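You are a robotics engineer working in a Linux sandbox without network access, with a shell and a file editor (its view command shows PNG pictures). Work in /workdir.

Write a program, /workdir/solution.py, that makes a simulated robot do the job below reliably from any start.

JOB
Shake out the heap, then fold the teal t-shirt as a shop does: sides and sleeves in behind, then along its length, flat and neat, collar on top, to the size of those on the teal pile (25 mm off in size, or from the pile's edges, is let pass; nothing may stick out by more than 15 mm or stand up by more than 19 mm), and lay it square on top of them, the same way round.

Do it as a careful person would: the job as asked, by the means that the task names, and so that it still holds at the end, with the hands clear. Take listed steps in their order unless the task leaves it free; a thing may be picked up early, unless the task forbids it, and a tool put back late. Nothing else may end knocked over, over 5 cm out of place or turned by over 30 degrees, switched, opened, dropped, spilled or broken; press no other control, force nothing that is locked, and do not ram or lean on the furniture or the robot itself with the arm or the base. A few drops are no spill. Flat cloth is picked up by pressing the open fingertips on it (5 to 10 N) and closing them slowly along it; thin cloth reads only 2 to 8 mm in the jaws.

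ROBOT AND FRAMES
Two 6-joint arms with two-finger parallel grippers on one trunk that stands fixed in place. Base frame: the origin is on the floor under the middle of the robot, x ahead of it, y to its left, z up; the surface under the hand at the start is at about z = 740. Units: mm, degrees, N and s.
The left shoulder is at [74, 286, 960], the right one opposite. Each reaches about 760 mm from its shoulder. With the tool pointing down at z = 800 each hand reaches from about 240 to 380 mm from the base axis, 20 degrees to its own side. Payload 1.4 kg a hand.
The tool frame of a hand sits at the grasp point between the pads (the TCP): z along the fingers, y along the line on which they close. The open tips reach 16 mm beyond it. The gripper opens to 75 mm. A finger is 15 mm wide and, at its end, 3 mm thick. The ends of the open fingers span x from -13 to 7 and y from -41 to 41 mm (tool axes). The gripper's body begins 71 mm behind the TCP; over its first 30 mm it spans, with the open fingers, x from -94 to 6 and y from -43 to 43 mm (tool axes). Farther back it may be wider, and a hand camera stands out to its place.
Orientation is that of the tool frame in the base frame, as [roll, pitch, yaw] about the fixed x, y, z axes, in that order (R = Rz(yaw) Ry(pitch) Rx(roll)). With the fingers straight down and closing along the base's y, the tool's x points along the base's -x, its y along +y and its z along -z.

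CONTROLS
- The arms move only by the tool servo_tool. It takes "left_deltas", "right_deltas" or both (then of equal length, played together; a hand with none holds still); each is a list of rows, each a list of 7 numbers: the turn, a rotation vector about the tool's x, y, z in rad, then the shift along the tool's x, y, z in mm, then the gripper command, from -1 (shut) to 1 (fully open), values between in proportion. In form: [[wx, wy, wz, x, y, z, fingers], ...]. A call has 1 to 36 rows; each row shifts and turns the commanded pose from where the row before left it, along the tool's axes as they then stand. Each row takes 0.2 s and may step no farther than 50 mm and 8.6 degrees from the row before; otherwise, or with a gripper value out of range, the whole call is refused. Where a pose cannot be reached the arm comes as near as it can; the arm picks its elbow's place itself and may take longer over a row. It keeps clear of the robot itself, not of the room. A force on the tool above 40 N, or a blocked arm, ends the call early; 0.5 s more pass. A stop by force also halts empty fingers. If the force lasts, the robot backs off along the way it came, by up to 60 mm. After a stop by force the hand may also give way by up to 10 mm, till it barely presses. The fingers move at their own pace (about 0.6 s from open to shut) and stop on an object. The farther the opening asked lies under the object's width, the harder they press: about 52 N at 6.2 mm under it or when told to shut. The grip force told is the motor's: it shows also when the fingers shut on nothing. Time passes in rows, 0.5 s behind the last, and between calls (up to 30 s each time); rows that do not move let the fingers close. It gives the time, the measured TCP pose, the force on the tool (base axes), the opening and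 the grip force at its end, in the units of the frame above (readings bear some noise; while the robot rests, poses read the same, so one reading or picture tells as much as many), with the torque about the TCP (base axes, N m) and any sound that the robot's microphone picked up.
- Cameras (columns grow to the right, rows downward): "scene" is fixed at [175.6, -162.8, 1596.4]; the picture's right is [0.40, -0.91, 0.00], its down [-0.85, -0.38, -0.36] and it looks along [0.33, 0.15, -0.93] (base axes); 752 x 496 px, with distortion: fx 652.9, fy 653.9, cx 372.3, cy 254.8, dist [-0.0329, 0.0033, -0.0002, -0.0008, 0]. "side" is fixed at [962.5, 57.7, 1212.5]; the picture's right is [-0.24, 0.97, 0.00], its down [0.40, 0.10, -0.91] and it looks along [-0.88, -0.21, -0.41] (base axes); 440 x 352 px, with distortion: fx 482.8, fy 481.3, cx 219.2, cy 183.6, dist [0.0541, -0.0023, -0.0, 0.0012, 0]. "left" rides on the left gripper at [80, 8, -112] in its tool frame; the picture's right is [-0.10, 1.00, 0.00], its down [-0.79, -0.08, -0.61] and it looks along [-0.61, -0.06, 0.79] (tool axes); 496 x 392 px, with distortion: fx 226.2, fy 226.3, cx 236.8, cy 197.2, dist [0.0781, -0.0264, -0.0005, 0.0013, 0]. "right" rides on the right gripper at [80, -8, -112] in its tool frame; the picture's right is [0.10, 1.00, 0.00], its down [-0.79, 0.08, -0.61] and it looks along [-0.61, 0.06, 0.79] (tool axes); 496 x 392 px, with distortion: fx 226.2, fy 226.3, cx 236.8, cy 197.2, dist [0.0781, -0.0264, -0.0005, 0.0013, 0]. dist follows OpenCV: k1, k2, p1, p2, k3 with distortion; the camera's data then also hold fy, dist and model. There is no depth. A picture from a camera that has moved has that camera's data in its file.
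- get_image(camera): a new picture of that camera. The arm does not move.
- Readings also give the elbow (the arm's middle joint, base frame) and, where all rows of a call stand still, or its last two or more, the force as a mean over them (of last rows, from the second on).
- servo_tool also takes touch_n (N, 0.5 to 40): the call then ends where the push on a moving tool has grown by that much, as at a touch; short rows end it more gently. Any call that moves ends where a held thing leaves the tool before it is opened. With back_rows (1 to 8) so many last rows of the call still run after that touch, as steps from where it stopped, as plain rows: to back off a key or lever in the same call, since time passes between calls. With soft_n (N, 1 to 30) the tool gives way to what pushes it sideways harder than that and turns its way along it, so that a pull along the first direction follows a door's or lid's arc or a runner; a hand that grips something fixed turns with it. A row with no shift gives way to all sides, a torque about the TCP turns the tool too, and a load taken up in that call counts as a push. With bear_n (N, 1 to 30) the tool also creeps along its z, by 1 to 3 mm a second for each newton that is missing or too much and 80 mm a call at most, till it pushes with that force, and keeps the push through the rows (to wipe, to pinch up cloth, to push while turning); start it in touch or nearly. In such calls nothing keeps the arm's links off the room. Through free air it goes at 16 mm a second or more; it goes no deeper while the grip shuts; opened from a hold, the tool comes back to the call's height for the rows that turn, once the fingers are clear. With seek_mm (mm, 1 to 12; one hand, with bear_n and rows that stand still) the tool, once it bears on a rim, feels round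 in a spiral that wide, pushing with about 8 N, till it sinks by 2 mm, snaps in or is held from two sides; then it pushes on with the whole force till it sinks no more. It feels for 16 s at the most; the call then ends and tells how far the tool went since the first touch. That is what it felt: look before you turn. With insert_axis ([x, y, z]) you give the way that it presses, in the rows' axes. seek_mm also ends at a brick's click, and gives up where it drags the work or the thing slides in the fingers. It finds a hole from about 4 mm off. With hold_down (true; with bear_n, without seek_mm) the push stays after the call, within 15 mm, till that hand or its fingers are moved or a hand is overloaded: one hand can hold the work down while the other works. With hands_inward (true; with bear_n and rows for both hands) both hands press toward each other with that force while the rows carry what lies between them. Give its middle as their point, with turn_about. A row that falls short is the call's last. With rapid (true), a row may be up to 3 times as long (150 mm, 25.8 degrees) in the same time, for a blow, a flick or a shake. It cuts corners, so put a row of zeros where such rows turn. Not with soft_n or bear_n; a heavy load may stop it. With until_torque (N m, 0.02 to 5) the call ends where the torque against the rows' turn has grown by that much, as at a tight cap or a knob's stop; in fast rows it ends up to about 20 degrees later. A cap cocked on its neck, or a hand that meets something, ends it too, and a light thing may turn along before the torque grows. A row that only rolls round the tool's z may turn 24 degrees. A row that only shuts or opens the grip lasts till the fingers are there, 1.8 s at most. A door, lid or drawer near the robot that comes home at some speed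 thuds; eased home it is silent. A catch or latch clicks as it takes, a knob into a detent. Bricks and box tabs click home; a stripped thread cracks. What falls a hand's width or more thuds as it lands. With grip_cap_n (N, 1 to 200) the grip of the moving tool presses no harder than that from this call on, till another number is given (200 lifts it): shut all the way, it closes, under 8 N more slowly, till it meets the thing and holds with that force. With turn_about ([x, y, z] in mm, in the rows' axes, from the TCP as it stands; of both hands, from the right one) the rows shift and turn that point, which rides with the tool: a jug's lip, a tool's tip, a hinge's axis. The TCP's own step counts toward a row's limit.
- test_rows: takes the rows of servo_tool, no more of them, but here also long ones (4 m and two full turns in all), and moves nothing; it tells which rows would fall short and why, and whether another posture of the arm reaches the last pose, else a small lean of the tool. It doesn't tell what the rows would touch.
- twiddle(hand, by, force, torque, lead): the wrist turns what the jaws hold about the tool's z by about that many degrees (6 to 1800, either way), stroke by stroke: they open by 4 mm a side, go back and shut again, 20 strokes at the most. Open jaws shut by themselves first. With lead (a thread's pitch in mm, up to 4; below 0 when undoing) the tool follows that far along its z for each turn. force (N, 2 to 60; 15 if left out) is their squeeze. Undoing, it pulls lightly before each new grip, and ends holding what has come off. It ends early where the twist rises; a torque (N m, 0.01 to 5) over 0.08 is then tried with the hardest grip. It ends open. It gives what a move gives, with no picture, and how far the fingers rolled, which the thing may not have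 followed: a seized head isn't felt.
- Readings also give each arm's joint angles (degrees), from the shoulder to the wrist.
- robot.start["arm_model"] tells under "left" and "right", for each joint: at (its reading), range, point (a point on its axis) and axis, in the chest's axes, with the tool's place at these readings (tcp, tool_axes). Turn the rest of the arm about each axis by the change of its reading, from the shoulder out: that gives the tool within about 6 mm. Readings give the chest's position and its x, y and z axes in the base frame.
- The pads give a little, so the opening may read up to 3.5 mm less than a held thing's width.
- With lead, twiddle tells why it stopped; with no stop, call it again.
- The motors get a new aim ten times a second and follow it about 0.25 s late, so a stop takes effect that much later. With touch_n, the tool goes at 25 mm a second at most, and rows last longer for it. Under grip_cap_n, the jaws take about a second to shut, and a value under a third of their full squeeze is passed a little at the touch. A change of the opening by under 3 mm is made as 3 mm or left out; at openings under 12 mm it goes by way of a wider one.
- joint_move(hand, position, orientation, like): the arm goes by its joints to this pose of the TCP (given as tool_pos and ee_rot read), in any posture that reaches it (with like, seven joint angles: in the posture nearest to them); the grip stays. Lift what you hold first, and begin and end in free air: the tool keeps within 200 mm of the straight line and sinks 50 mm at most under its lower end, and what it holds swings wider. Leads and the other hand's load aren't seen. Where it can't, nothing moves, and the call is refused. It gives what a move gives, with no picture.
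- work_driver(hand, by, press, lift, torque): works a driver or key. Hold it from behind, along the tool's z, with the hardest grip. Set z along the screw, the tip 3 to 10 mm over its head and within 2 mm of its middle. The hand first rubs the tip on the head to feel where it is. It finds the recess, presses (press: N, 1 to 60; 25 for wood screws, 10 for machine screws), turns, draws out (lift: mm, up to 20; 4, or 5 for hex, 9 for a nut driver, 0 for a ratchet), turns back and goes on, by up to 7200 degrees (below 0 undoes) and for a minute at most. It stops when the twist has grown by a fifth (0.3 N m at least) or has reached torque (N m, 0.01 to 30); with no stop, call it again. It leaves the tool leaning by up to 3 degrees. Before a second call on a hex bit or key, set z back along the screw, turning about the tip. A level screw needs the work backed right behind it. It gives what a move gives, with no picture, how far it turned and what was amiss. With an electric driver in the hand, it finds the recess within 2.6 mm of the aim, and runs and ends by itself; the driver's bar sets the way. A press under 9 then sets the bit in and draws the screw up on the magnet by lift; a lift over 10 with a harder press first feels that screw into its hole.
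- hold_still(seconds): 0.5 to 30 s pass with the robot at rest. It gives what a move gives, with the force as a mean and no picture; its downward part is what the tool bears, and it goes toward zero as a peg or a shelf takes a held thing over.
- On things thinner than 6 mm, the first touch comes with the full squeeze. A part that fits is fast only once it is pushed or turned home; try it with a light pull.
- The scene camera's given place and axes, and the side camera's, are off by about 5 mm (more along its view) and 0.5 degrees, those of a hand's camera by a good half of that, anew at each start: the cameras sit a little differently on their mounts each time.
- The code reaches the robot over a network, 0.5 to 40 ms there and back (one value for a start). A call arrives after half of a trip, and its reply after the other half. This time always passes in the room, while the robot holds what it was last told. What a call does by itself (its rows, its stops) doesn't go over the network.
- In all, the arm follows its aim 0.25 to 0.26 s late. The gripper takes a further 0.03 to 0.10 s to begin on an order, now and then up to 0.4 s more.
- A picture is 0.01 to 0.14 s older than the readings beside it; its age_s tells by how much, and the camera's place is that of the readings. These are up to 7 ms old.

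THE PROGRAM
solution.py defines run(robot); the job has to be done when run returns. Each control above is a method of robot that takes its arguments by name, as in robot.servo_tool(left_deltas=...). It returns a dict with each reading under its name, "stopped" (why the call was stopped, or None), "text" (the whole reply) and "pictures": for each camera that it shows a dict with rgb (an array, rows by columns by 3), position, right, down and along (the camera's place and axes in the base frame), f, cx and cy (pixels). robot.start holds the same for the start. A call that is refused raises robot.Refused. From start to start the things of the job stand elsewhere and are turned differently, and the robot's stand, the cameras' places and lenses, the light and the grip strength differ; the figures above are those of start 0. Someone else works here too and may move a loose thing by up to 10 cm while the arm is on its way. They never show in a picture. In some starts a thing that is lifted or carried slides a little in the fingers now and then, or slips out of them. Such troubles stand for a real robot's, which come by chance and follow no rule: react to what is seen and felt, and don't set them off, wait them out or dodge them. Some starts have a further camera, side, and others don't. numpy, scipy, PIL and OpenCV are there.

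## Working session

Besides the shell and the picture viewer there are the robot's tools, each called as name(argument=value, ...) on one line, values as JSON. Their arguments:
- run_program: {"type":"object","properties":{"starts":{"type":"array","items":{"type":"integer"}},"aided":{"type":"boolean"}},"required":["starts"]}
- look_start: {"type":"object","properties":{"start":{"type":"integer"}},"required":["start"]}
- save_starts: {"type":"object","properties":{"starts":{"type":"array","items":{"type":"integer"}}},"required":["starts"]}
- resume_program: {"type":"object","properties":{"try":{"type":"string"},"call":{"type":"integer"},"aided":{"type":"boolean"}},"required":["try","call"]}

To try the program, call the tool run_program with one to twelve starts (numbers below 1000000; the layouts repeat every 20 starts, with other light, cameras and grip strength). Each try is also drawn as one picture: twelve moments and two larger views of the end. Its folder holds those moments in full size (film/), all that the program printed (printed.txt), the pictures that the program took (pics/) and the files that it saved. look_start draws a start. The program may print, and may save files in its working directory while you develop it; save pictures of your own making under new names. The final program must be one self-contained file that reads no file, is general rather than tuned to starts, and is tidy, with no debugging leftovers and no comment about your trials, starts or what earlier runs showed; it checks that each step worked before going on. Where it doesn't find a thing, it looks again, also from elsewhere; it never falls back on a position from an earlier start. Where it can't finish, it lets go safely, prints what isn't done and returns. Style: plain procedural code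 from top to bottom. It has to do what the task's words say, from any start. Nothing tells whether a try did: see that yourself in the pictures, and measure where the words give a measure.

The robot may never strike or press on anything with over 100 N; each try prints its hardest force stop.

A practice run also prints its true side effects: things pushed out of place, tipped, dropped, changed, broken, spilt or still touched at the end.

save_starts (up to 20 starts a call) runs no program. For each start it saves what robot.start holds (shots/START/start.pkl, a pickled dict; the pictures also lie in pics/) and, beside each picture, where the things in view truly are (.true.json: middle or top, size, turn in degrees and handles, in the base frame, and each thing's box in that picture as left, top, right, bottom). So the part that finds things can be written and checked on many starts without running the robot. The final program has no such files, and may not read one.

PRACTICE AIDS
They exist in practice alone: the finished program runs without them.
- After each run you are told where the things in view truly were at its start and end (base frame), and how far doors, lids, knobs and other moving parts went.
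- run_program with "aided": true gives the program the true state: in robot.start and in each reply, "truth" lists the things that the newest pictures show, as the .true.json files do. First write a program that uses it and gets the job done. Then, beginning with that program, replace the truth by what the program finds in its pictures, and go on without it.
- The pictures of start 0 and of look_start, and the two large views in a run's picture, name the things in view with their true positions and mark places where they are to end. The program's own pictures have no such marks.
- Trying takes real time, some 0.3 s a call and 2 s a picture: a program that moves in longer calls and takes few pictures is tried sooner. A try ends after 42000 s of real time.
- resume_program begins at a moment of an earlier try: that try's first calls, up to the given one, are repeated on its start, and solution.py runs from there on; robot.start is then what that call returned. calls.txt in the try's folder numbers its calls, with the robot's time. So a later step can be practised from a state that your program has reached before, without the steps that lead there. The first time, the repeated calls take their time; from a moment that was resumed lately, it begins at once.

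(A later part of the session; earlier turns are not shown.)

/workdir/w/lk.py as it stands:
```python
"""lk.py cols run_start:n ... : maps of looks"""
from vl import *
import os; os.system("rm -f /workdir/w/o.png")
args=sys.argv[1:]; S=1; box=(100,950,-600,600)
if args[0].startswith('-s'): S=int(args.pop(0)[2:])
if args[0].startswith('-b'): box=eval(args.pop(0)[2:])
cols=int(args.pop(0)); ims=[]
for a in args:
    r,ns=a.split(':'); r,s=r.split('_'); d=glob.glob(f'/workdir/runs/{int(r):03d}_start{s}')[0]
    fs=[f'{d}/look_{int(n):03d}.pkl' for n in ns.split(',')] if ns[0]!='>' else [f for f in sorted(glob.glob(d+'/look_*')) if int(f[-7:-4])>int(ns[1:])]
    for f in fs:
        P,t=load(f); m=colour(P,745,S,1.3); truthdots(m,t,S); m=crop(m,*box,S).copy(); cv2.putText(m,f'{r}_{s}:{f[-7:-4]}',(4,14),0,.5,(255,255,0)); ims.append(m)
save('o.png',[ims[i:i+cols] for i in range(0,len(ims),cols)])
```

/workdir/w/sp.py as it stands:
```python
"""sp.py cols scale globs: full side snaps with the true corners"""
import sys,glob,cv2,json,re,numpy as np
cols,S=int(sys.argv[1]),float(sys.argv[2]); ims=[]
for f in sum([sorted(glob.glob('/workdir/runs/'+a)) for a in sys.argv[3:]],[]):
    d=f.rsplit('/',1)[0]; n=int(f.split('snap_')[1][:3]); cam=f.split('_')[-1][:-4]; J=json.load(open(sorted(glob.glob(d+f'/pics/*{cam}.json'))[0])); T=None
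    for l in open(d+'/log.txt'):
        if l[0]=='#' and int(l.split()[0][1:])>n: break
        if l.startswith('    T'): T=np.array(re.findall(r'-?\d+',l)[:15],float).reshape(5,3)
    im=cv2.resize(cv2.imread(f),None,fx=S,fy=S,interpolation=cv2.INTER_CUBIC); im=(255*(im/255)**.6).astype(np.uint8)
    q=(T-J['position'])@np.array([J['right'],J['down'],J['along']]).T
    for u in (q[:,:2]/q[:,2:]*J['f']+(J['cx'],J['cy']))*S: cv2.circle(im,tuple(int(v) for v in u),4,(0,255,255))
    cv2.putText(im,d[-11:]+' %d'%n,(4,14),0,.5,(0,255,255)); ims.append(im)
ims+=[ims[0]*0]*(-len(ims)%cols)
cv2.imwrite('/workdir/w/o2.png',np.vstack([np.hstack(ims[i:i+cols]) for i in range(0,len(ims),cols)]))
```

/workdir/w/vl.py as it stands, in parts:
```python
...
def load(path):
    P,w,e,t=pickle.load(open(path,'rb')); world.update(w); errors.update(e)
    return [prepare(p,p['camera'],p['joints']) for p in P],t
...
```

```bash
cd /workdir; for s in 148 156; do echo == $s; grep -v "^#\|^    T \[\[\|^LOOK\|^PEEK\|^lay" runs/080_start$s/log.txt | cut -c1-300; ls runs/080_start$s/look_* | sed 's/.*look_//;s/.pkl//' | tr '\n' ' '; done
```

```text
== 148
CAL {'table': array([ 550.5, -332. ,   -1.2]), 'board': array([ 397.7, -527.4,   -7.8])} {'left': array([-0. , -0.7, -0.5,  0.6,  0.1,  2.5, -1.3, -3.3, -1.6, -0.1, -0.3, -0.2, -1.5,  2.3,  2.9]), 'right': array([ 0.3, -0.5,  0.2,  1.1, -3.8,  2.5,  0.3,  4.3,  2. , -0.1, -0.5, -0.4,  0.6,  0.9,  0.
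[445. 290.   0.]
MARK cal 22 13:34:33
    board [406.0, -521.0, 744.0] -7.0 [ 397.7 -527.4   -7.8]
room [ 377.  -605.3    0. ] 563.8895314698127
board [ 397.7 -527.4   -7.8] goal [ 377.  -605.3    0. ]
MARK make_room 34 13:35:01
    board [372.0, -607.0, 744.0] -4.0 [ 363.  -617.7   -4.1]
MARK take_heap 46 13:35:47
    board [372.0, -607.0, 744.0] -4.0 [ 363.  -617.7   -4.1]
diagonal 750.0641859494187
sleeve [941.7 231.3 -46. ] 0.9702970297029703
neck [949.5 218.  -48. ] 0.9782608695652174 [-10.2  -0.8]
MARK take_shoulders 83 13:44:50
    board [372.0, -607.0, 744.0] -4.0 [ 363.  -617.7   -4.1]
shoulders 411.48108180015754
corner [ 347.9 -131.2] [336.2 -51.2] -145.74054090007877
side 612.1498648006035
MARK take_one_side 123 13:53:56
    board [372.0, -607.0, 744.0] -4.0 [ 363.  -617.7   -4.1]
inspect [582.9 277.5  20. ] 0.6779661016949152 [761.6 273.7  -8.3] 0.7555555555555555
fold_sides: the shirt does not lie flat
room [ 377.  -605.3    0. ] 563.8895314698127
MARK make_room 136 13:54:13
    board [372.0, -607.0, 744.0] -4.0 [ 363.  -617.7   -4.1]
MARK take_heap 149 13:54:47
    board [372.0, -607.0, 744.0] -4.0 [ 363.  -617.7   -4.1]
take_shoulders: stopped in row 17 (right hand): the held thing left the tool; the commanded pose is now the measured one
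room [ 377.  -605.3    0. ] 563.8895314698127
MARK make_room 153 13:55:53
    board [372.0, -607.0, 744.0] -4.0 [ 363.  -617.7   -4.1]
MARK take_heap 166 13:56:47
    board [372.0, -607.0, 744.0] -4.0 [ 363.  -617.7   -4.1]
diagonal 639.611496365106
diagonal 623.3199818403731
diagonal 720.9276891182807
Traceback (most recent call last):
  File "solution.py", line 22, in run
    while not attempt(*ALL) and time.time()-T0<40*60: pass
              ~~~~~~~^^^^^^
  File "/workdir/w/parts/d_shirt.py", line 569, in attempt
    step()
    ~~~~^^
  File "/workdir/w/parts/d_shirt.py", line 223, in take_shoulders
    length = shake_out(middle)
  File "solution.py", line 12, in limited
    assert time.time()-T0<42*60, 'dev limit'
           ^^^^^^^^^^^^^^^^^^^^
AssertionError: dev limit
009 034 041 054 076 099 130 143 160 174 182 203 211 236 250 == 156
CAL {'table': array([ 617.6, -292.9,    2.3]), 'board': array([ 475.3, -472.5,   -7.6])} {'left': array([-0.3, -0.3, -0.4,  3.2, -0.3, -1.1,  0.7,  0.5, -1. , -0.1,  0. ,  0.1, -1.5,  2. , -0.6]), 'right': array([-0.2, -0.6, -0.2,  6.1, -0.1,  2.4,  0.3,  0.8,  0.5, -0. ,  0.4,  0.3,  0.2, -0. , -3.
[445. 290.   0.]
MARK cal 22 13:34:33
    board [477.0, -473.0, 744.0] -7.0 [ 475.3 -472.5   -7.6]
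room [ 388.  -602.1    0. ] 567.5436021286241
board [ 475.3 -472.5   -7.6] goal [ 388.  -602.1    0. ]
MARK make_room 34 13:35:02
    board [400.0, -608.0, 744.0] -3.0 [ 397.1 -606.2   -3.6]
MARK take_heap 46 13:35:44
    board [400.0, -608.0, 744.0] -3.0 [ 397.1 -606.2   -3.6]
diagonal 762.0872483236909
sleeve [917.3 277.4 -45.7] 0.7128712871287128
neck [908.3 267.7 -45.9] 0.8260869565217391 [-10.7  -8.6]
MARK take_shoulders 84 13:45:53
    board [400.0, -608.0, 744.0] -3.0 [ 397.1 -606.2   -3.6]
shoulders 402.2091715086639
corner [ 361.6 -125. ] [344.4 -41.9] -141.10458575433196
side 599.6080459633837
MARK take_one_side 115 13:53:03
    board [400.0, -608.0, 744.0] -3.0 [ 397.1 -606.2   -3.6]
inspect [675.3 304.   -0.4] 1.0 [703.3 289.3  -2.2] 0.8444444444444444
print 0.0
fold [(158.0, -100), (134.0, -500)] slack [-10.8   5.8] [675.3 304.    0.3]
strip [678.6 313.5  -3.2] [678.6 313.5  -3.2]
MARK fold_sides 132 13:55:22
    board [400.0, -608.0, 744.0] -3.0 [ 397.1 -606.2   -3.6]
MARK late 132 13:55:22
    board [400.0, -608.0, 744.0] -3.0 [ 397.1 -606.2   -3.6]
widths [282.5, 285.0, 287.0]
swing [789.  262.7 -42.8]
MARK swing_round 147 13:56:48
    board [400.0, -608.0, 744.0] -3.0 [ 397.1 -606.2   -3.6]
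end [734.8 309.4 -34. ] 0.7176470588235294
end [743.7 296.8 -31.2] 0.9736842105263158
lane 119.5 {'left': -634.0, 'right': -642.0} [767.6 285.7 -37.8] [749.3 292.8 -34.6] 279.5
follow [681.   33.7 -90. ] [683.5  39.5 -86.8] 0.9710144927536232
stroke {'left': -107.57157590809808, 'right': 130.42944141425758} -320.0 [620.9 106.5 -34.6] [683.5  39.5 -89. ] 68.0
MARK fold_length 184 14:03:49
    board [400.0, -608.0, 744.0] -3.0 [ 397.1 -606.2   -3.6]
packet [446.5  42.3  -3.4] [335.7 292. ] [282.0, 290.0, 282.0, 272.0]
grips {'left': array([ 35.9, 111.4, 739.1]), 'right': array([  34.6, -114.3,  739.5])}
MARK push_away 226 14:09:47
    board [400.0, -608.0, 744.0] -3.0 [ 397.1 -606.2   -3.6]
packet [606.8  35.1  -4.4] [344. 297.] [281.0, 294.0, 283.0, 270.5]
board [ 397.  -606.6   -3.6] goal [390.8  32.1  -0. ]
board [ 409.5 -359.9   -7.1] goal [390.8  32.1  -0. ]
board [ 412.5 -115.7   -8.1] goal [390.8  32.1  -0. ]
follow [606.8  35.1  -4.4] [607.2  36.3  -4.6] 0.9736842105263158
grips {'left': array([ 37.7, 111.9, 741.8]), 'right': array([  38.3, -116.5,  743.6])}
MARK stack 314 14:18:03
    board [407.0, 20.0, 744.0] -4.0 [407.3  21.6  -4.4]
JUDGE corners [[-147, 138, 24], [-149, -141, 15], [166, -126, 9], [168, 149, 8]] neck [195, -11, -10] middle [6, 4, 12] top 36.0 own [[122, 56, 8], [116, -65, 6], [79, 53, 13], [59, 11, 5]] pile in board [-29.7   4.2] 1.4091557832700499
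MARK scan2 328 14:18:20
    board [407.0, 20.0, 744.0] -4.0 [407.3  21.6  -4.4]
board [407.3  21.6  -4.4] goal [ 475.3 -472.5   -7.6]
   !! right hand out of reach, approached as far as the arm can: row 8 (row 8: the arm would meet the other arm; short by 93.0 mm and 6.0 degrees)
put_board_back: an arm fell short of its aim
   !! the right forearm leant on something, up to 7 N
   !! left hand out of reach, approached as far as the arm can: row 3 (row 3: the arm would meet the other arm; short by 7.0 mm and 15.0 degrees)
009 034 041 054 076 100 122 139 154 172 191 233 245 257 269 276 327 
```

View /workdir/runs/080_start156/film.png

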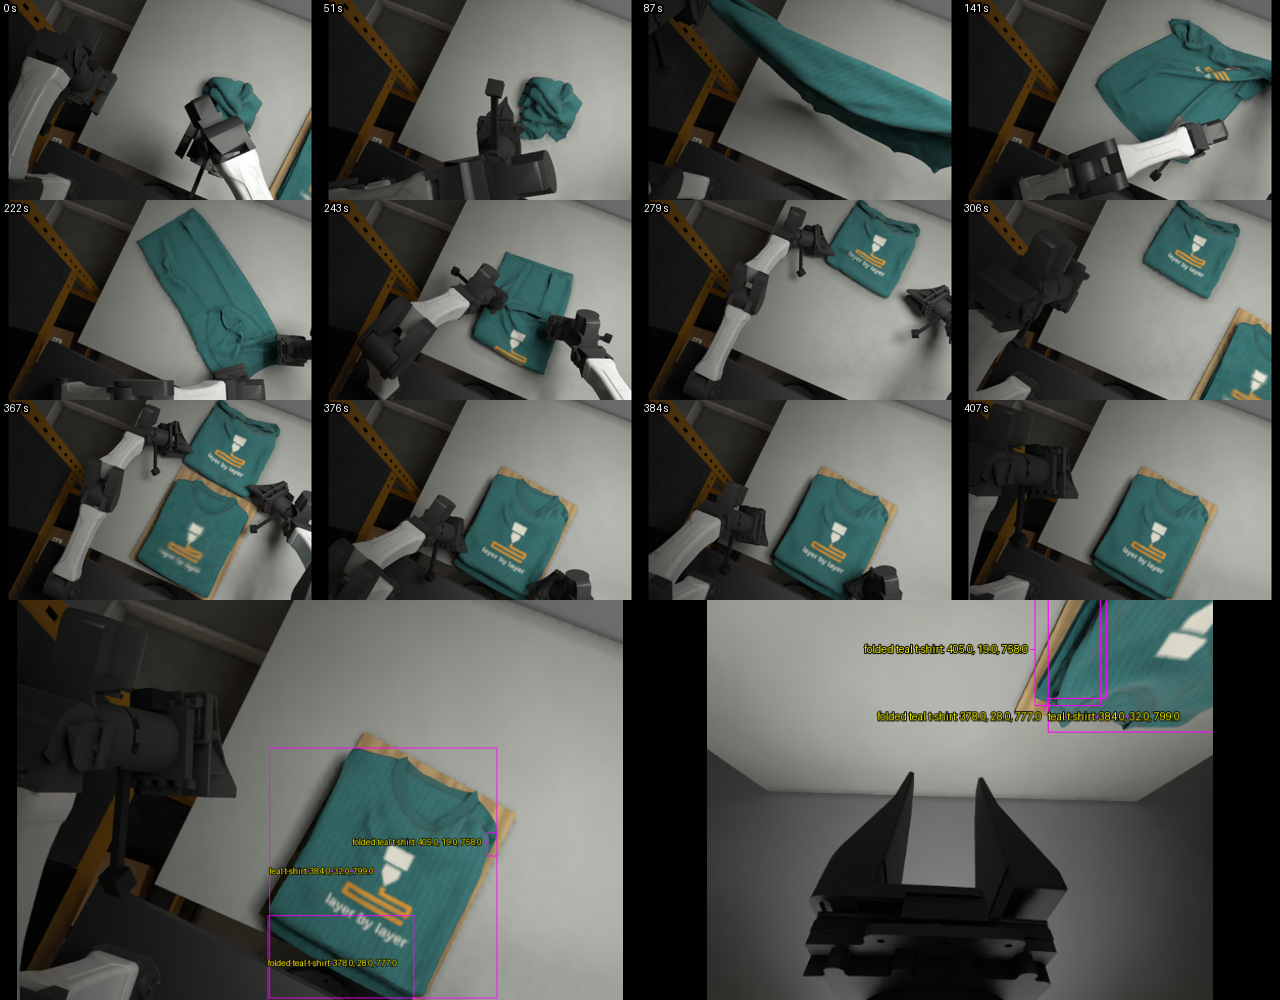

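```bash
cd /workdir; sed -n '/^LOOK 276/,$p' runs/080_start156/log.txt | cut -c1-230 | grep -v "^    T" | head -70; cat > /tmp/q.py <<'E'
import pickle,glob,numpy as np
last=None
for f in sorted(glob.glob('/workdir/runs/080_start156/st/*.pkl'),key=lambda f:int(f.split('/')[-1][:-4])):
    S=pickle.load(open(f,'rb')); t=S['truth']
    v=[(k,t[k]['centre'],t[k]['yaw']) for k in ('pile','shirt board') if k in t]
    if v!=last: print(S['n'],v)
    last=v
print(t.keys()); print(t['pile']); print(t['teal t-shirt'])
E
python3 /tmp/q.py; python3 w/lk.py -s2 3 '80_156:122,139,154,191,233,276'
```

```text
LOOK 276
follow [606.8  35.1  -4.4] [607.2  36.3  -4.6] 0.9736842105263158
#277 2r 363.2s 7R  |l 649,196,856 e6,-1,13 F-2,-2,1 w44.6 |r 613,-133,863 e5,-6,11 F-1,-1,1 w44.8
#278 1r 364.1s 2  |l 646,196,802 e4,-1,12 F-2,-2,1 w44.6 |r 610,-133,807 e2,-6,7 F-2,0,2 w44.8
#279 2r 365.2s 3  |l 645,195,772 e3,-2,18 F-5,-0,2 w44.6 |r 611,-132,782 e3,-5,20 F-6,-1,6 w44.6
#280 5r 366.8s 5  |l 648,170,780 e5,2,11 F-4,-0,1 w44.6 |r 611,-101,786 e-1,-2,5 F-2,-0,-0 w44.8
#283 16r 368.2s 4  |l 648,142,781 e4,2,11 F2,2,-0 w44.6 |r 621,-78,790 e3,-7,10 F-4,-1,2 w44.6
#286 18r 369.4s 1  |l 648,141,781 e4,1,11 F-2,0,1 w5.4 |r 621,-78,790 e4,-6,10 F-2,1,1 w5.0
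grips {'left': array([ 37.7, 111.9, 741.8]), 'right': array([  38.3, -116.5,  743.6])}
#287 23r 370.9s 5  |l 635,153,832 e1,-6,-5 F6,0,-3 w5.4 |r 602,-94,845 e-2,-2,-4 F4,1,-2 w4.9
#290 47r 373.6s 10  |l 421,146,832 e2,-5,2 F3,-1,-3 w5.4 |r 397,-102,844 e2,-2,2 F2,1,-2 w4.9
#293 45r 375.8s 8  |l 262,150,831 e6,-5,10 F-2,-0,2 w5.2 |r 242,-74,839 e6,4,8 F-1,-1,1 w4.7
#296 16r 376.8s 1  |r 238,-77,836 e2,1,5 F-0,-1,-0 w29.5
#297 28r 378.5s 6  |r 226,-151,874 e-3,-2,-3 F-0,1,-1 w29.5
#300 15r 379.5s 1  |r 227,-151,875 e-2,-2,-2 F-1,1,-1 w0.0
#301 26r 381.0s 5  |r 244,-58,827 e3,1,7 F-0,-1,2 w0.0
#304 15r 382.0s 1  |l 263,151,830 e7,-4,9 F0,0,1 w30.2
#305 25r 383.7s 6  |l 252,224,870 e-1,-1,2 F1,-1,-2 w30.2
#308 13r 384.9s 3  |r 240,-61,880 e-1,-3,-2 F1,0,-1 w0.0
#311 2r 386.5s 5R  |l 414,246,1043 e-1,-3,7 F-3,-1,-2 w30.2 |r 412,-171,1046 e-3,-1,5 F-3,-0,-2 w0.0
#314 2r 387.9s 4R  |l 336,258,1116 e1,-4,5 F2,1,2 w30.2 |r 337,-299,1116 e0,1,4 F1,0,1 w0.0
MARK stack 314 14:18:03
    board [407.0, 20.0, 744.0] -4.0 [407.3  21.6  -4.4]
#315 2r 389.6s 6R  |l 354,-61,960 e0,-2,7 F-2,2,-2 w0.0
#317 2r 390.8s 3R  |l 460,-59,965 e-1,-2,10 F1,-2,1 w0.0
#319 2r 392.1s 3R  |l 568,-55,957 e1,-3,1 F5,-4,-0 w0.0
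#321 2r 393.2s 3R  |l 575,89,960 e3,1,4 F2,-1,0 w0.0
#323 2r 394.4s 3R  |l 471,86,959 e4,0,5 F4,-1,2 w0.0
#325 2r 395.6s 3R  |l 361,85,952 e2,-0,1 F2,-1,0 w0.0
#327 2r 396.9s 4R  |l 335,259,1118 e1,-2,7 F1,-1,2 w0.0
PEEK 327
JUDGE corners [[-147, 138, 24], [-149, -141, 15], [166, -126, 9], [168, 149, 8]] neck [195, -11, -10] middle [6, 4, 12] top 36.0 own [[122, 56, 8], [116, -65, 6], [79, 53, 13], [59, 11, 5]] pile in board [-29.7   4.2] 1.4091557832
MARK scan2 328 14:18:20
    board [407.0, 20.0, 744.0] -4.0 [407.3  21.6  -4.4]
board [407.3  21.6  -4.4] goal [ 475.3 -472.5   -7.6]
#329 2r 399.1s 10R  |r 400,158,968 e50,-65,141 F0,0,0 w0.0
   !! right hand out of reach, approached as far as the arm can: row 8 (row 8: the arm would meet the other arm; short by 93.0 mm and 6.0 degrees)
put_board_back: an arm fell short of its aim
#330 1r 400.0s 1  |l 336,265,1118 e2,4,7 F-0,1,-1 w41.4
   !! the right forearm leant on something, up to 7 N
#331 2r 401.3s 3R  |l 333,271,1140 e0,-2,4 F-2,-2,-3 w41.6
#332 1r 402.4s 1  |r 402,158,966 e2,0,-2 F0,2,1 w41.4
#333 1r 403.4s 1  |r 401,155,990 e2,-2,-9 F-2,-4,-2 w41.4
#334 2r 404.5s 4R  |l 331,263,1122 e-3,2,11 F2,1,1 w41.6
   !! left hand out of reach, approached as far as the arm can: row 3 (row 3: the arm would meet the other arm; short by 7.0 mm and 15.0 degrees)
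#335 3r 406.8s 9R  |r 340,-303,1112 e3,-3,1 F-0,1,1 w41.4
1 [('pile', [469.0, -468.0, 777.0], -96.0), ('shirt board', [477.0, -473.0, 744.0], -97.0)]
25 [('pile', [392.0, -603.0, 777.0], -92.0), ('shirt board', [400.0, -608.0, 744.0], -93.0)]
236 [('pile', [403.0, -357.0, 777.0], -95.0), ('shirt board', [411.0, -362.0, 744.0], -97.0)]
248 [('pile', [406.0, -112.0, 777.0], -97.0), ('shirt board', [414.0, -118.0, 744.0], -98.0)]
260 [('pile', [399.0, 25.0, 777.0], -93.0), ('shirt board', [407.0, 20.0, 744.0], -94.0)]
293 [('pile', [378.0, 28.0, 777.0], -93.0), ('shirt board', [407.0, 20.0, 744.0], -94.0)]
dict_keys(['teal t-shirt', 'pile', 'pile2', 'shirt board'])
{'name': 'folded teal t-shirt', 'centre': [378.0, 28.0, 777.0], 'size': [286.0, 372.0, 20.0], 'yaw': -93.0, 'tilt': 0, 'foot_top_z': [768.0, 787.0]}
{'name': 'teal t-shirt', 'centre': [384.0, 32.0, 799.0], 'corners': [[238.0, 174.0, 811.0], [222.0, -105.0, 802.0], [537.0, -107.0, 796.0], [554.0, 168.0, 795.0]], 'top_z': 823.0, 'own_corners': [[503.0, 78.0, 795.0], [490.0, -43.0, 793.0], [460.0, 77.0, 800.0], [438.0, 36.0, 792.0]], 'lies_open': 0.29, 'neck': [572.0, 7.0, 777.0]}
```

View /workdir/w/o.png

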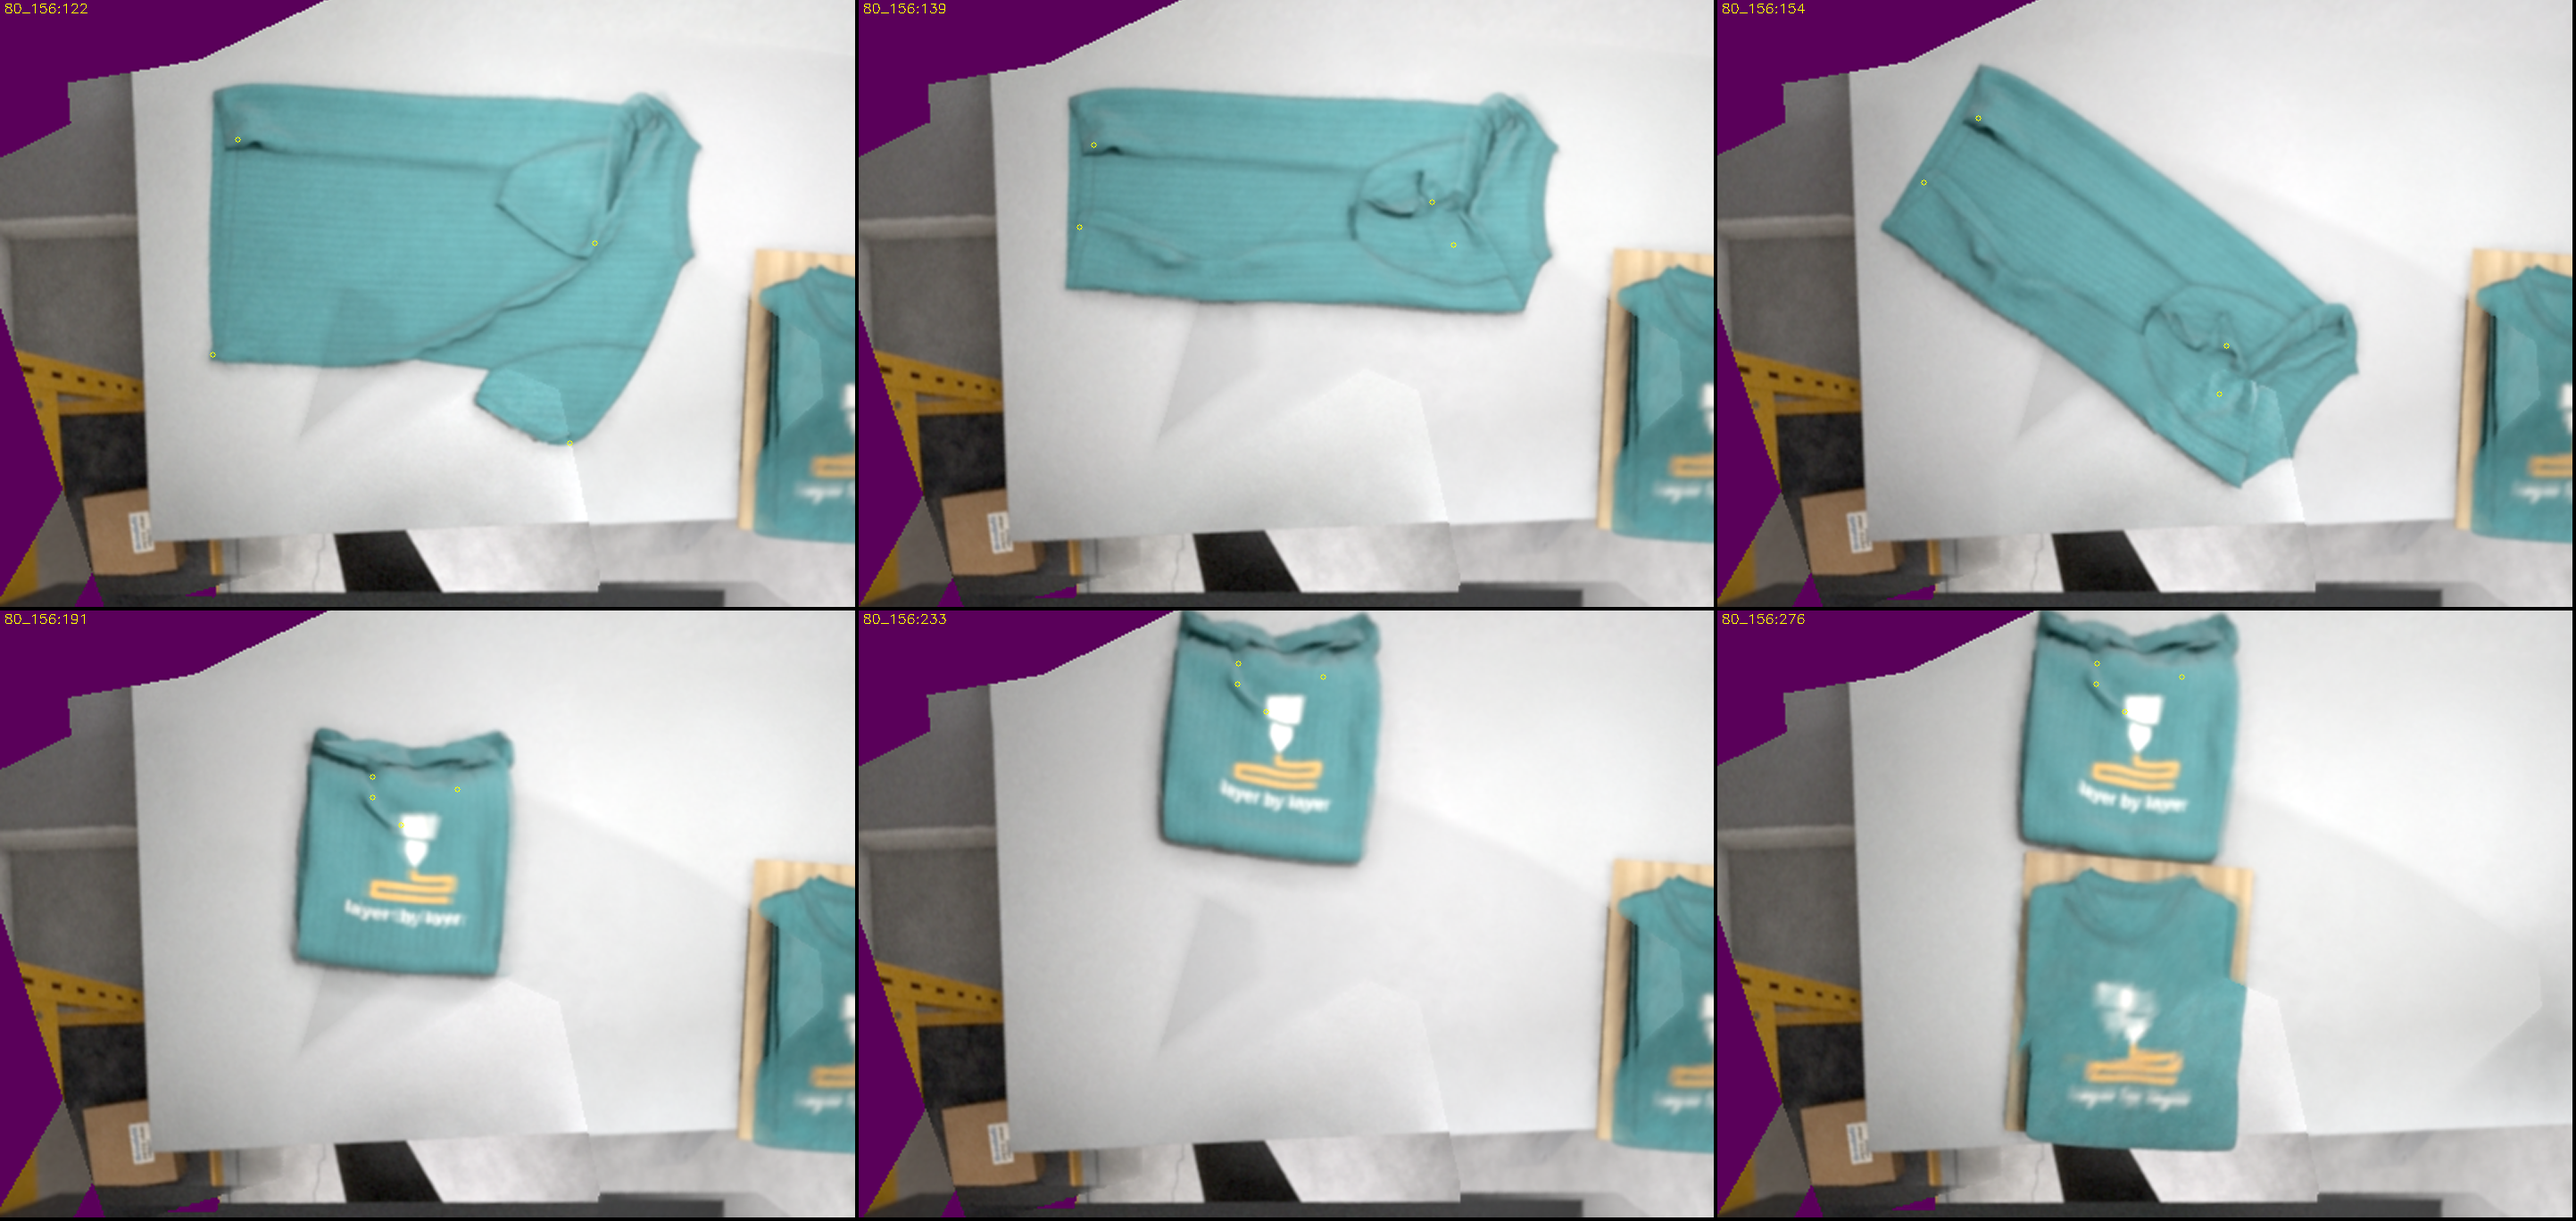

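```bash
cd /workdir; ls runs/080_start156/ | grep snap | tr '\n' ' '; sed -n '/^LOOK 154/,/^LOOK 191/p' runs/080_start156/log.txt | cut -c1-230; python3 w/sp.py 4 0.8 '080_start156/snap_1[5-8]*'; cd w; python3 hm.py 787 80_156:327
```

```text
snap_089_side.png snap_096_side.png snap_109_side.png snap_112_side.png snap_160_side.png snap_161_scene.png snap_163_side.png snap_164_scene.png snap_166_side.png snap_167_scene.png snap_169_side.png snap_170_scene.png snap_174_side.png snap_175_scene.png snap_177_side.png snap_178_scene.png snap_180_side.png snap_181_scene.png snap_196_side.png snap_197_scene.png snap_199_side.png snap_200_scene.png snap_203_side.png snap_204_scene.png snap_206_side.png snap_207_scene.png snap_210_side.png snap_211_scene.png snap_214_side.png snap_215_scene.png snap_218_side.png snap_219_scene.png snap_221_side.png snap_222_scene.png snap_224_side.png snap_225_scene.png snap_281_side.png snap_282_scene.png snap_284_side.png snap_285_scene.png snap_288_side.png snap_289_scene.png snap_291_side.png snap_292_scene.png snap_294_side.png snap_295_scene.png snap_298_side.png snap_299_scene.png snap_302_side.png snap_303_scene.png snap_306_side.png snap_307_scene.png snap_309_side.png snap_310_scene.png snap_312_side.png snap_313_scene.png snap_328_scene.png LOOK 154
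    T [[695, 309, 751], [786, 233, 746], [399, -104, 758], [467, -114, 773]] neck [378, -240, 742] open 0.54 top 777.0
end [734.8 309.4 -34. ] 0.7176470588235294
end [743.7 296.8 -31.2] 0.9736842105263158
lane 119.5 {'left': -634.0, 'right': -642.0} [767.6 285.7 -37.8] [749.3 292.8 -34.6] 279.5
#155 3r 221.3s 8R  |l 282,-143,835 e-1,-2,7 F1,-3,1 w44.8 |r 478,-291,835 e1,-3,6 F0,-1,1 w45.4
#156 4r 222.2s 2  |l 284,-143,784 e1,-2,7 F-0,0,2 w44.8 |r 479,-291,783 e3,-3,7 F1,-0,2 w45.4
#157 12r 223.4s 3  |l 288,-150,767 e9,-16,25 F-1,-1,9 w44.8 |r 479,-289,761 e9,-3,16 F1,-1,8 w45.2
#158 61r 228.9s 1  |l 292,-149,767 e13,-16,25 F-0,1,5 w2.0 |r 487,-287,763 e18,-1,17 F-0,0,6 w4.3
#159 21r 230.6s 5  |l 332,-102,808 e1,-3,-2 F2,-4,-1 w2.0 |r 527,-238,814 e-2,-2,4 F-2,-0,0 w4.0
    T [[697, 309, 751], [786, 233, 746], [402, -109, 759], [475, -120, 770]] neck [431, -211, 785] open 0.5 top 815.0
#162 48r 233.8s 10  |l 467,80,816 e-1,-3,4 F-2,1,1 w2.0 |r 667,-52,825 e0,-6,6 F-4,-2,0 w2.5
    T [[697, 309, 751], [786, 233, 746], [484, 1, 758], [521, -69, 753]] neck [579, -11, 808] open 0.38 top 827.0
#165 20r 235.1s 3  |l 474,80,772 e7,-3,18 F-3,3,5 w2.0 |r 674,-45,786 e8,1,24 F-8,-2,4 w2.5
    T [[697, 309, 751], [786, 233, 746], [486, 2, 757], [525, -65, 754]] neck [588, -4, 781] open 0.38 top 795.0
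#168 83r 240.0s 21  |l 364,128,766 e8,-13,13 F-2,-1,5 w2.0 |r 357,-88,774 e23,7,15 F3,-2,5 w2.3
    T [[663, 87, 751], [658, -31, 746], [291, 58, 757], [260, -14, 753]] neck [342, -13, 775] open 0.36 top 795.0
#171 14r 241.0s 2  |l 365,126,771 e0,-1,6 F-2,1,1 w2.0 |r 360,-90,778 e2,-2,4 F-2,-0,1 w2.3
    T [[663, 87, 751], [658, -31, 746], [291, 60, 756], [260, -12, 753]] neck [341, -12, 773] open 0.37 top 795.0
PEEK 172
    T [[663, 87, 751], [658, -31, 746], [291, 60, 756], [260, -12, 753]] neck [341, -12, 773] open 0.37 top 795.0
follow [681.   33.7 -90. ] [683.5  39.5 -86.8] 0.9710144927536232
stroke {'left': -107.57157590809808, 'right': 130.42944141425758} -320.0 [620.9 106.5 -34.6] [683.5  39.5 -89. ] 68.0
#173 32r 243.3s 8  |l 497,148,823 e-6,0,-0 F-2,1,0 w2.0 |r 499,-90,835 e-4,0,2 F-0,-1,0 w2.5
    T [[664, 86, 751], [659, -31, 746], [440, 70, 757], [394, 21, 747]] neck [477, -2, 800] open 0.31 top 812.0
#176 34r 245.9s 9  |l 699,149,883 e-2,-4,4 F-3,-0,1 w2.0 |r 693,-89,898 e-4,3,5 F-0,-1,-1 w2.3
    T [[720, 77, 751], [702, -40, 746], [684, 78, 783], [651, 37, 745]] neck [685, 0, 833] open 0.25 top 867.0
#179 18r 247.3s 4  |l 728,151,789 e-3,-3,5 F-5,0,2 w2.0 |r 724,-91,804 e-1,-0,6 F-5,-1,2 w2.3
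    T [[719, 75, 748], [702, -42, 745], [690, 77, 753], [651, 37, 744]] neck [713, -2, 774] open 0.26 top 789.0
#182 14r 248.3s 1  |l 731,151,794 e0,-3,10 F-4,-0,1 w40.9 |r 727,-90,811 e1,1,13 F-3,-0,3 w41.4
#183 21r 250.0s 5  |l 738,152,967 e1,0,6 F-8,1,-2 w40.9 |r 734,-91,959 e-0,-3,-13 F-3,-2,-1 w41.4
#184 5r 252.3s 9R  |l 337,260,1115 e3,-1,4 F2,0,2 w40.9 |r 338,-301,1112 e1,-1,1 F2,0,1 w41.4
MARK fold_length 184 14:03:49
    T [[718, 77, 748], [701, -42, 746], [689, 77, 753], [650, 37, 744]] neck [730, 3, 753] open 0.27 top 784.0
    board [400.0, -608.0, 744.0] -3.0 [ 397.1 -606.2   -3.6]
#185 2r 254.6s 9R  |l 469,167,1037 e-2,-2,4 F-2,-1,0 w0.0 |r 348,-117,1102 e-3,-2,3 F1,-0,0 w0.0
#188 4r 258.2s 15R  |l 371,87,1202 e1,-3,-3 F1,0,-1 w0.0 |r 442,-521,1091 e-2,-1,4 F-3,-0,-2 w0.0
#191 2r 260.6s 8R  |l 335,261,1114 e1,-1,3 F2,-1,3 w0.0 |r 336,-302,1112 e-1,-2,0 F0,-0,-0 w0.0
LOOK 191Traceback (most recent call last):
  File "/workdir/w/sp.py", line 14, in <module>
    cv2.imwrite('/workdir/w/o2.png',np.vstack([np.hstack(ims[i:i+cols]) for i in range(0,len(ims),cols)]))
                                               ~~~~~~~~~^^^^^^^^^^^^^^^
    return _nx.concatenate(arrs, 1, dtype=dtype, casting=casting)
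           ~~~~~~~~~~~~~~~^^^^^^^^^^^^^^^^^^^^^^^^^^^^^^^^^^^^^^^
ValueError: all the input array dimensions except for the concatenation axis must match exactly, but along dimension 0, the array at index 0 has size 282 and the array at index 1 has size 397
```

View /workdir/w/o2.png

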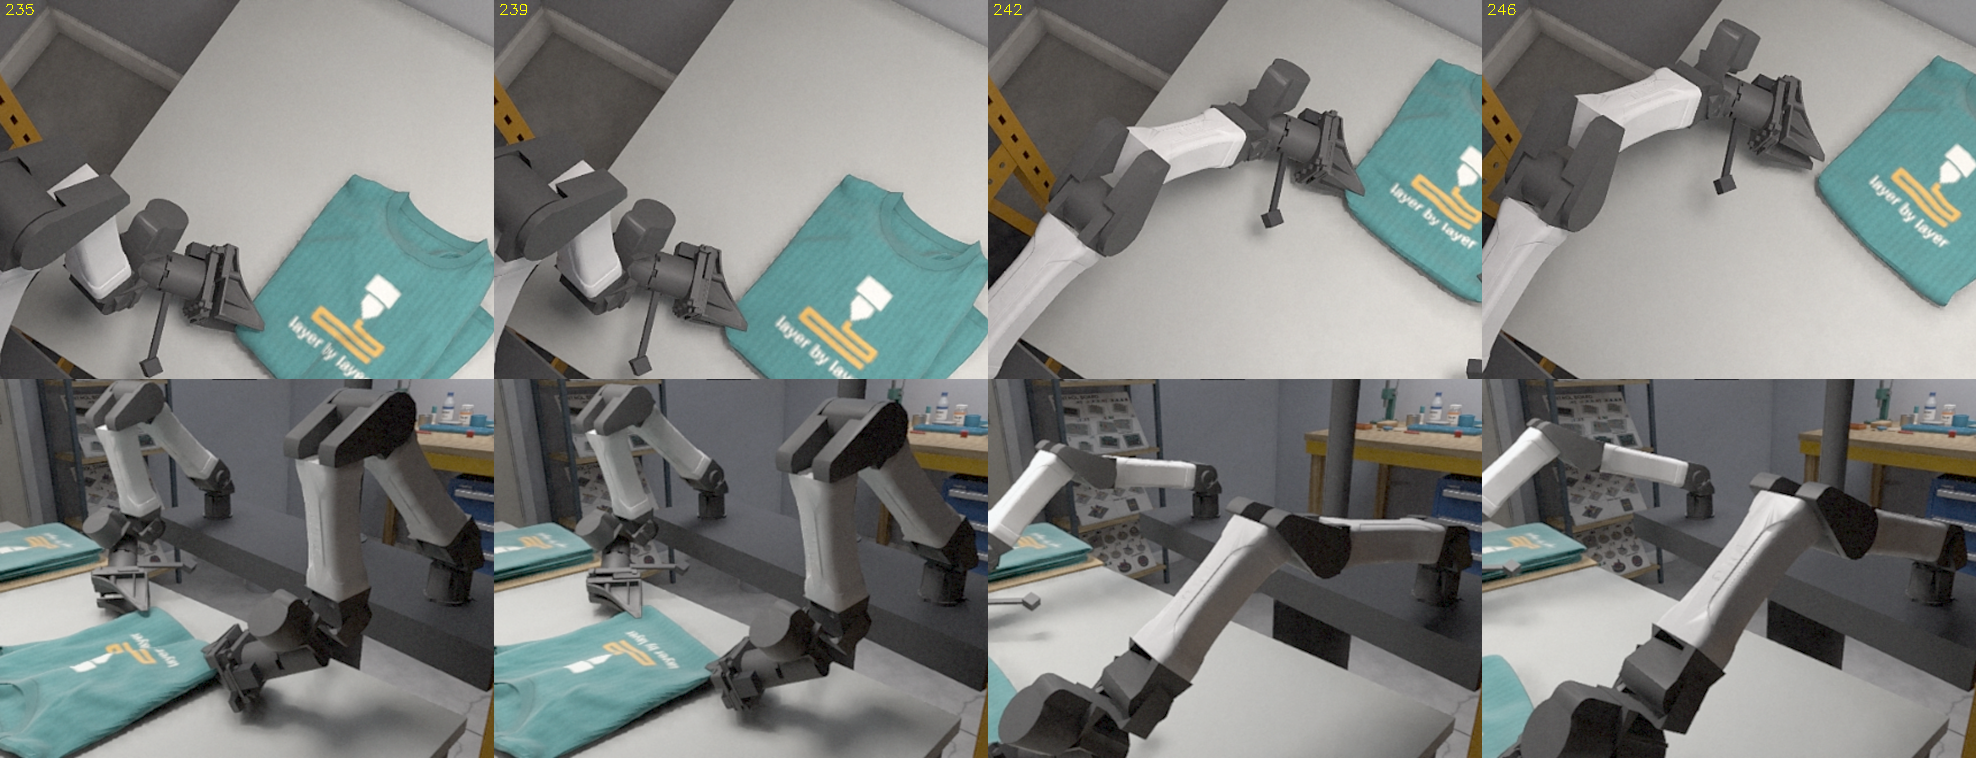

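View /workdir/w/o3.png

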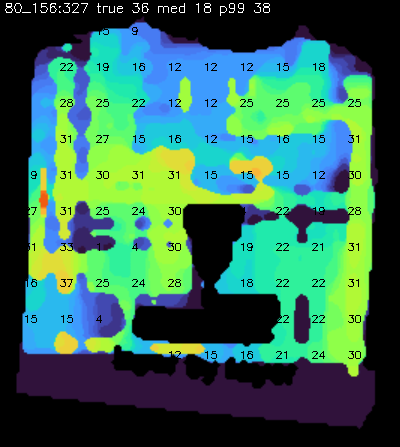

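```bash
cd /workdir; cat > w/sp.py <<'E'
import sys,glob,cv2,numpy as np
cols,sc=int(sys.argv[1]),float(sys.argv[2]); ims=[]
for g in sys.argv[3:]:
    for f in sorted(glob.glob('/workdir/runs/'+g)):
        im=cv2.imread(f); h=int(400*sc); w=int(560*sc); k=min(h/im.shape[0],w/im.shape[1]); im=cv2.resize(im,None,fx=k,fy=k,interpolation=cv2.INTER_CUBIC)
        im=np.clip(im*(215/np.percentile(im,97)),0,255).astype(np.uint8)
        o=np.zeros((h,w,3),np.uint8); o[:im.shape[0],:im.shape[1]]=im[:h,:w]
        cv2.putText(o,f.split('/')[-1].replace('snap_','')[:3],(2,14),0,.5,(0,255,255),1); ims.append(o)
while len(ims)%cols: ims.append(ims[0]*0)
cv2.imwrite('/workdir/w/o2.png',np.vstack([np.hstack(ims[i:i+cols]) for i in range(0,len(ims),cols)]))
E
python3 w/sp.py 4 1.1 '080_start156/snap_1[6-8]*scene*' '080_start156/snap_197*' '080_start156/snap_1[7-8]*side*' '080_start156/snap_196*'
```

```text
(no output)
```

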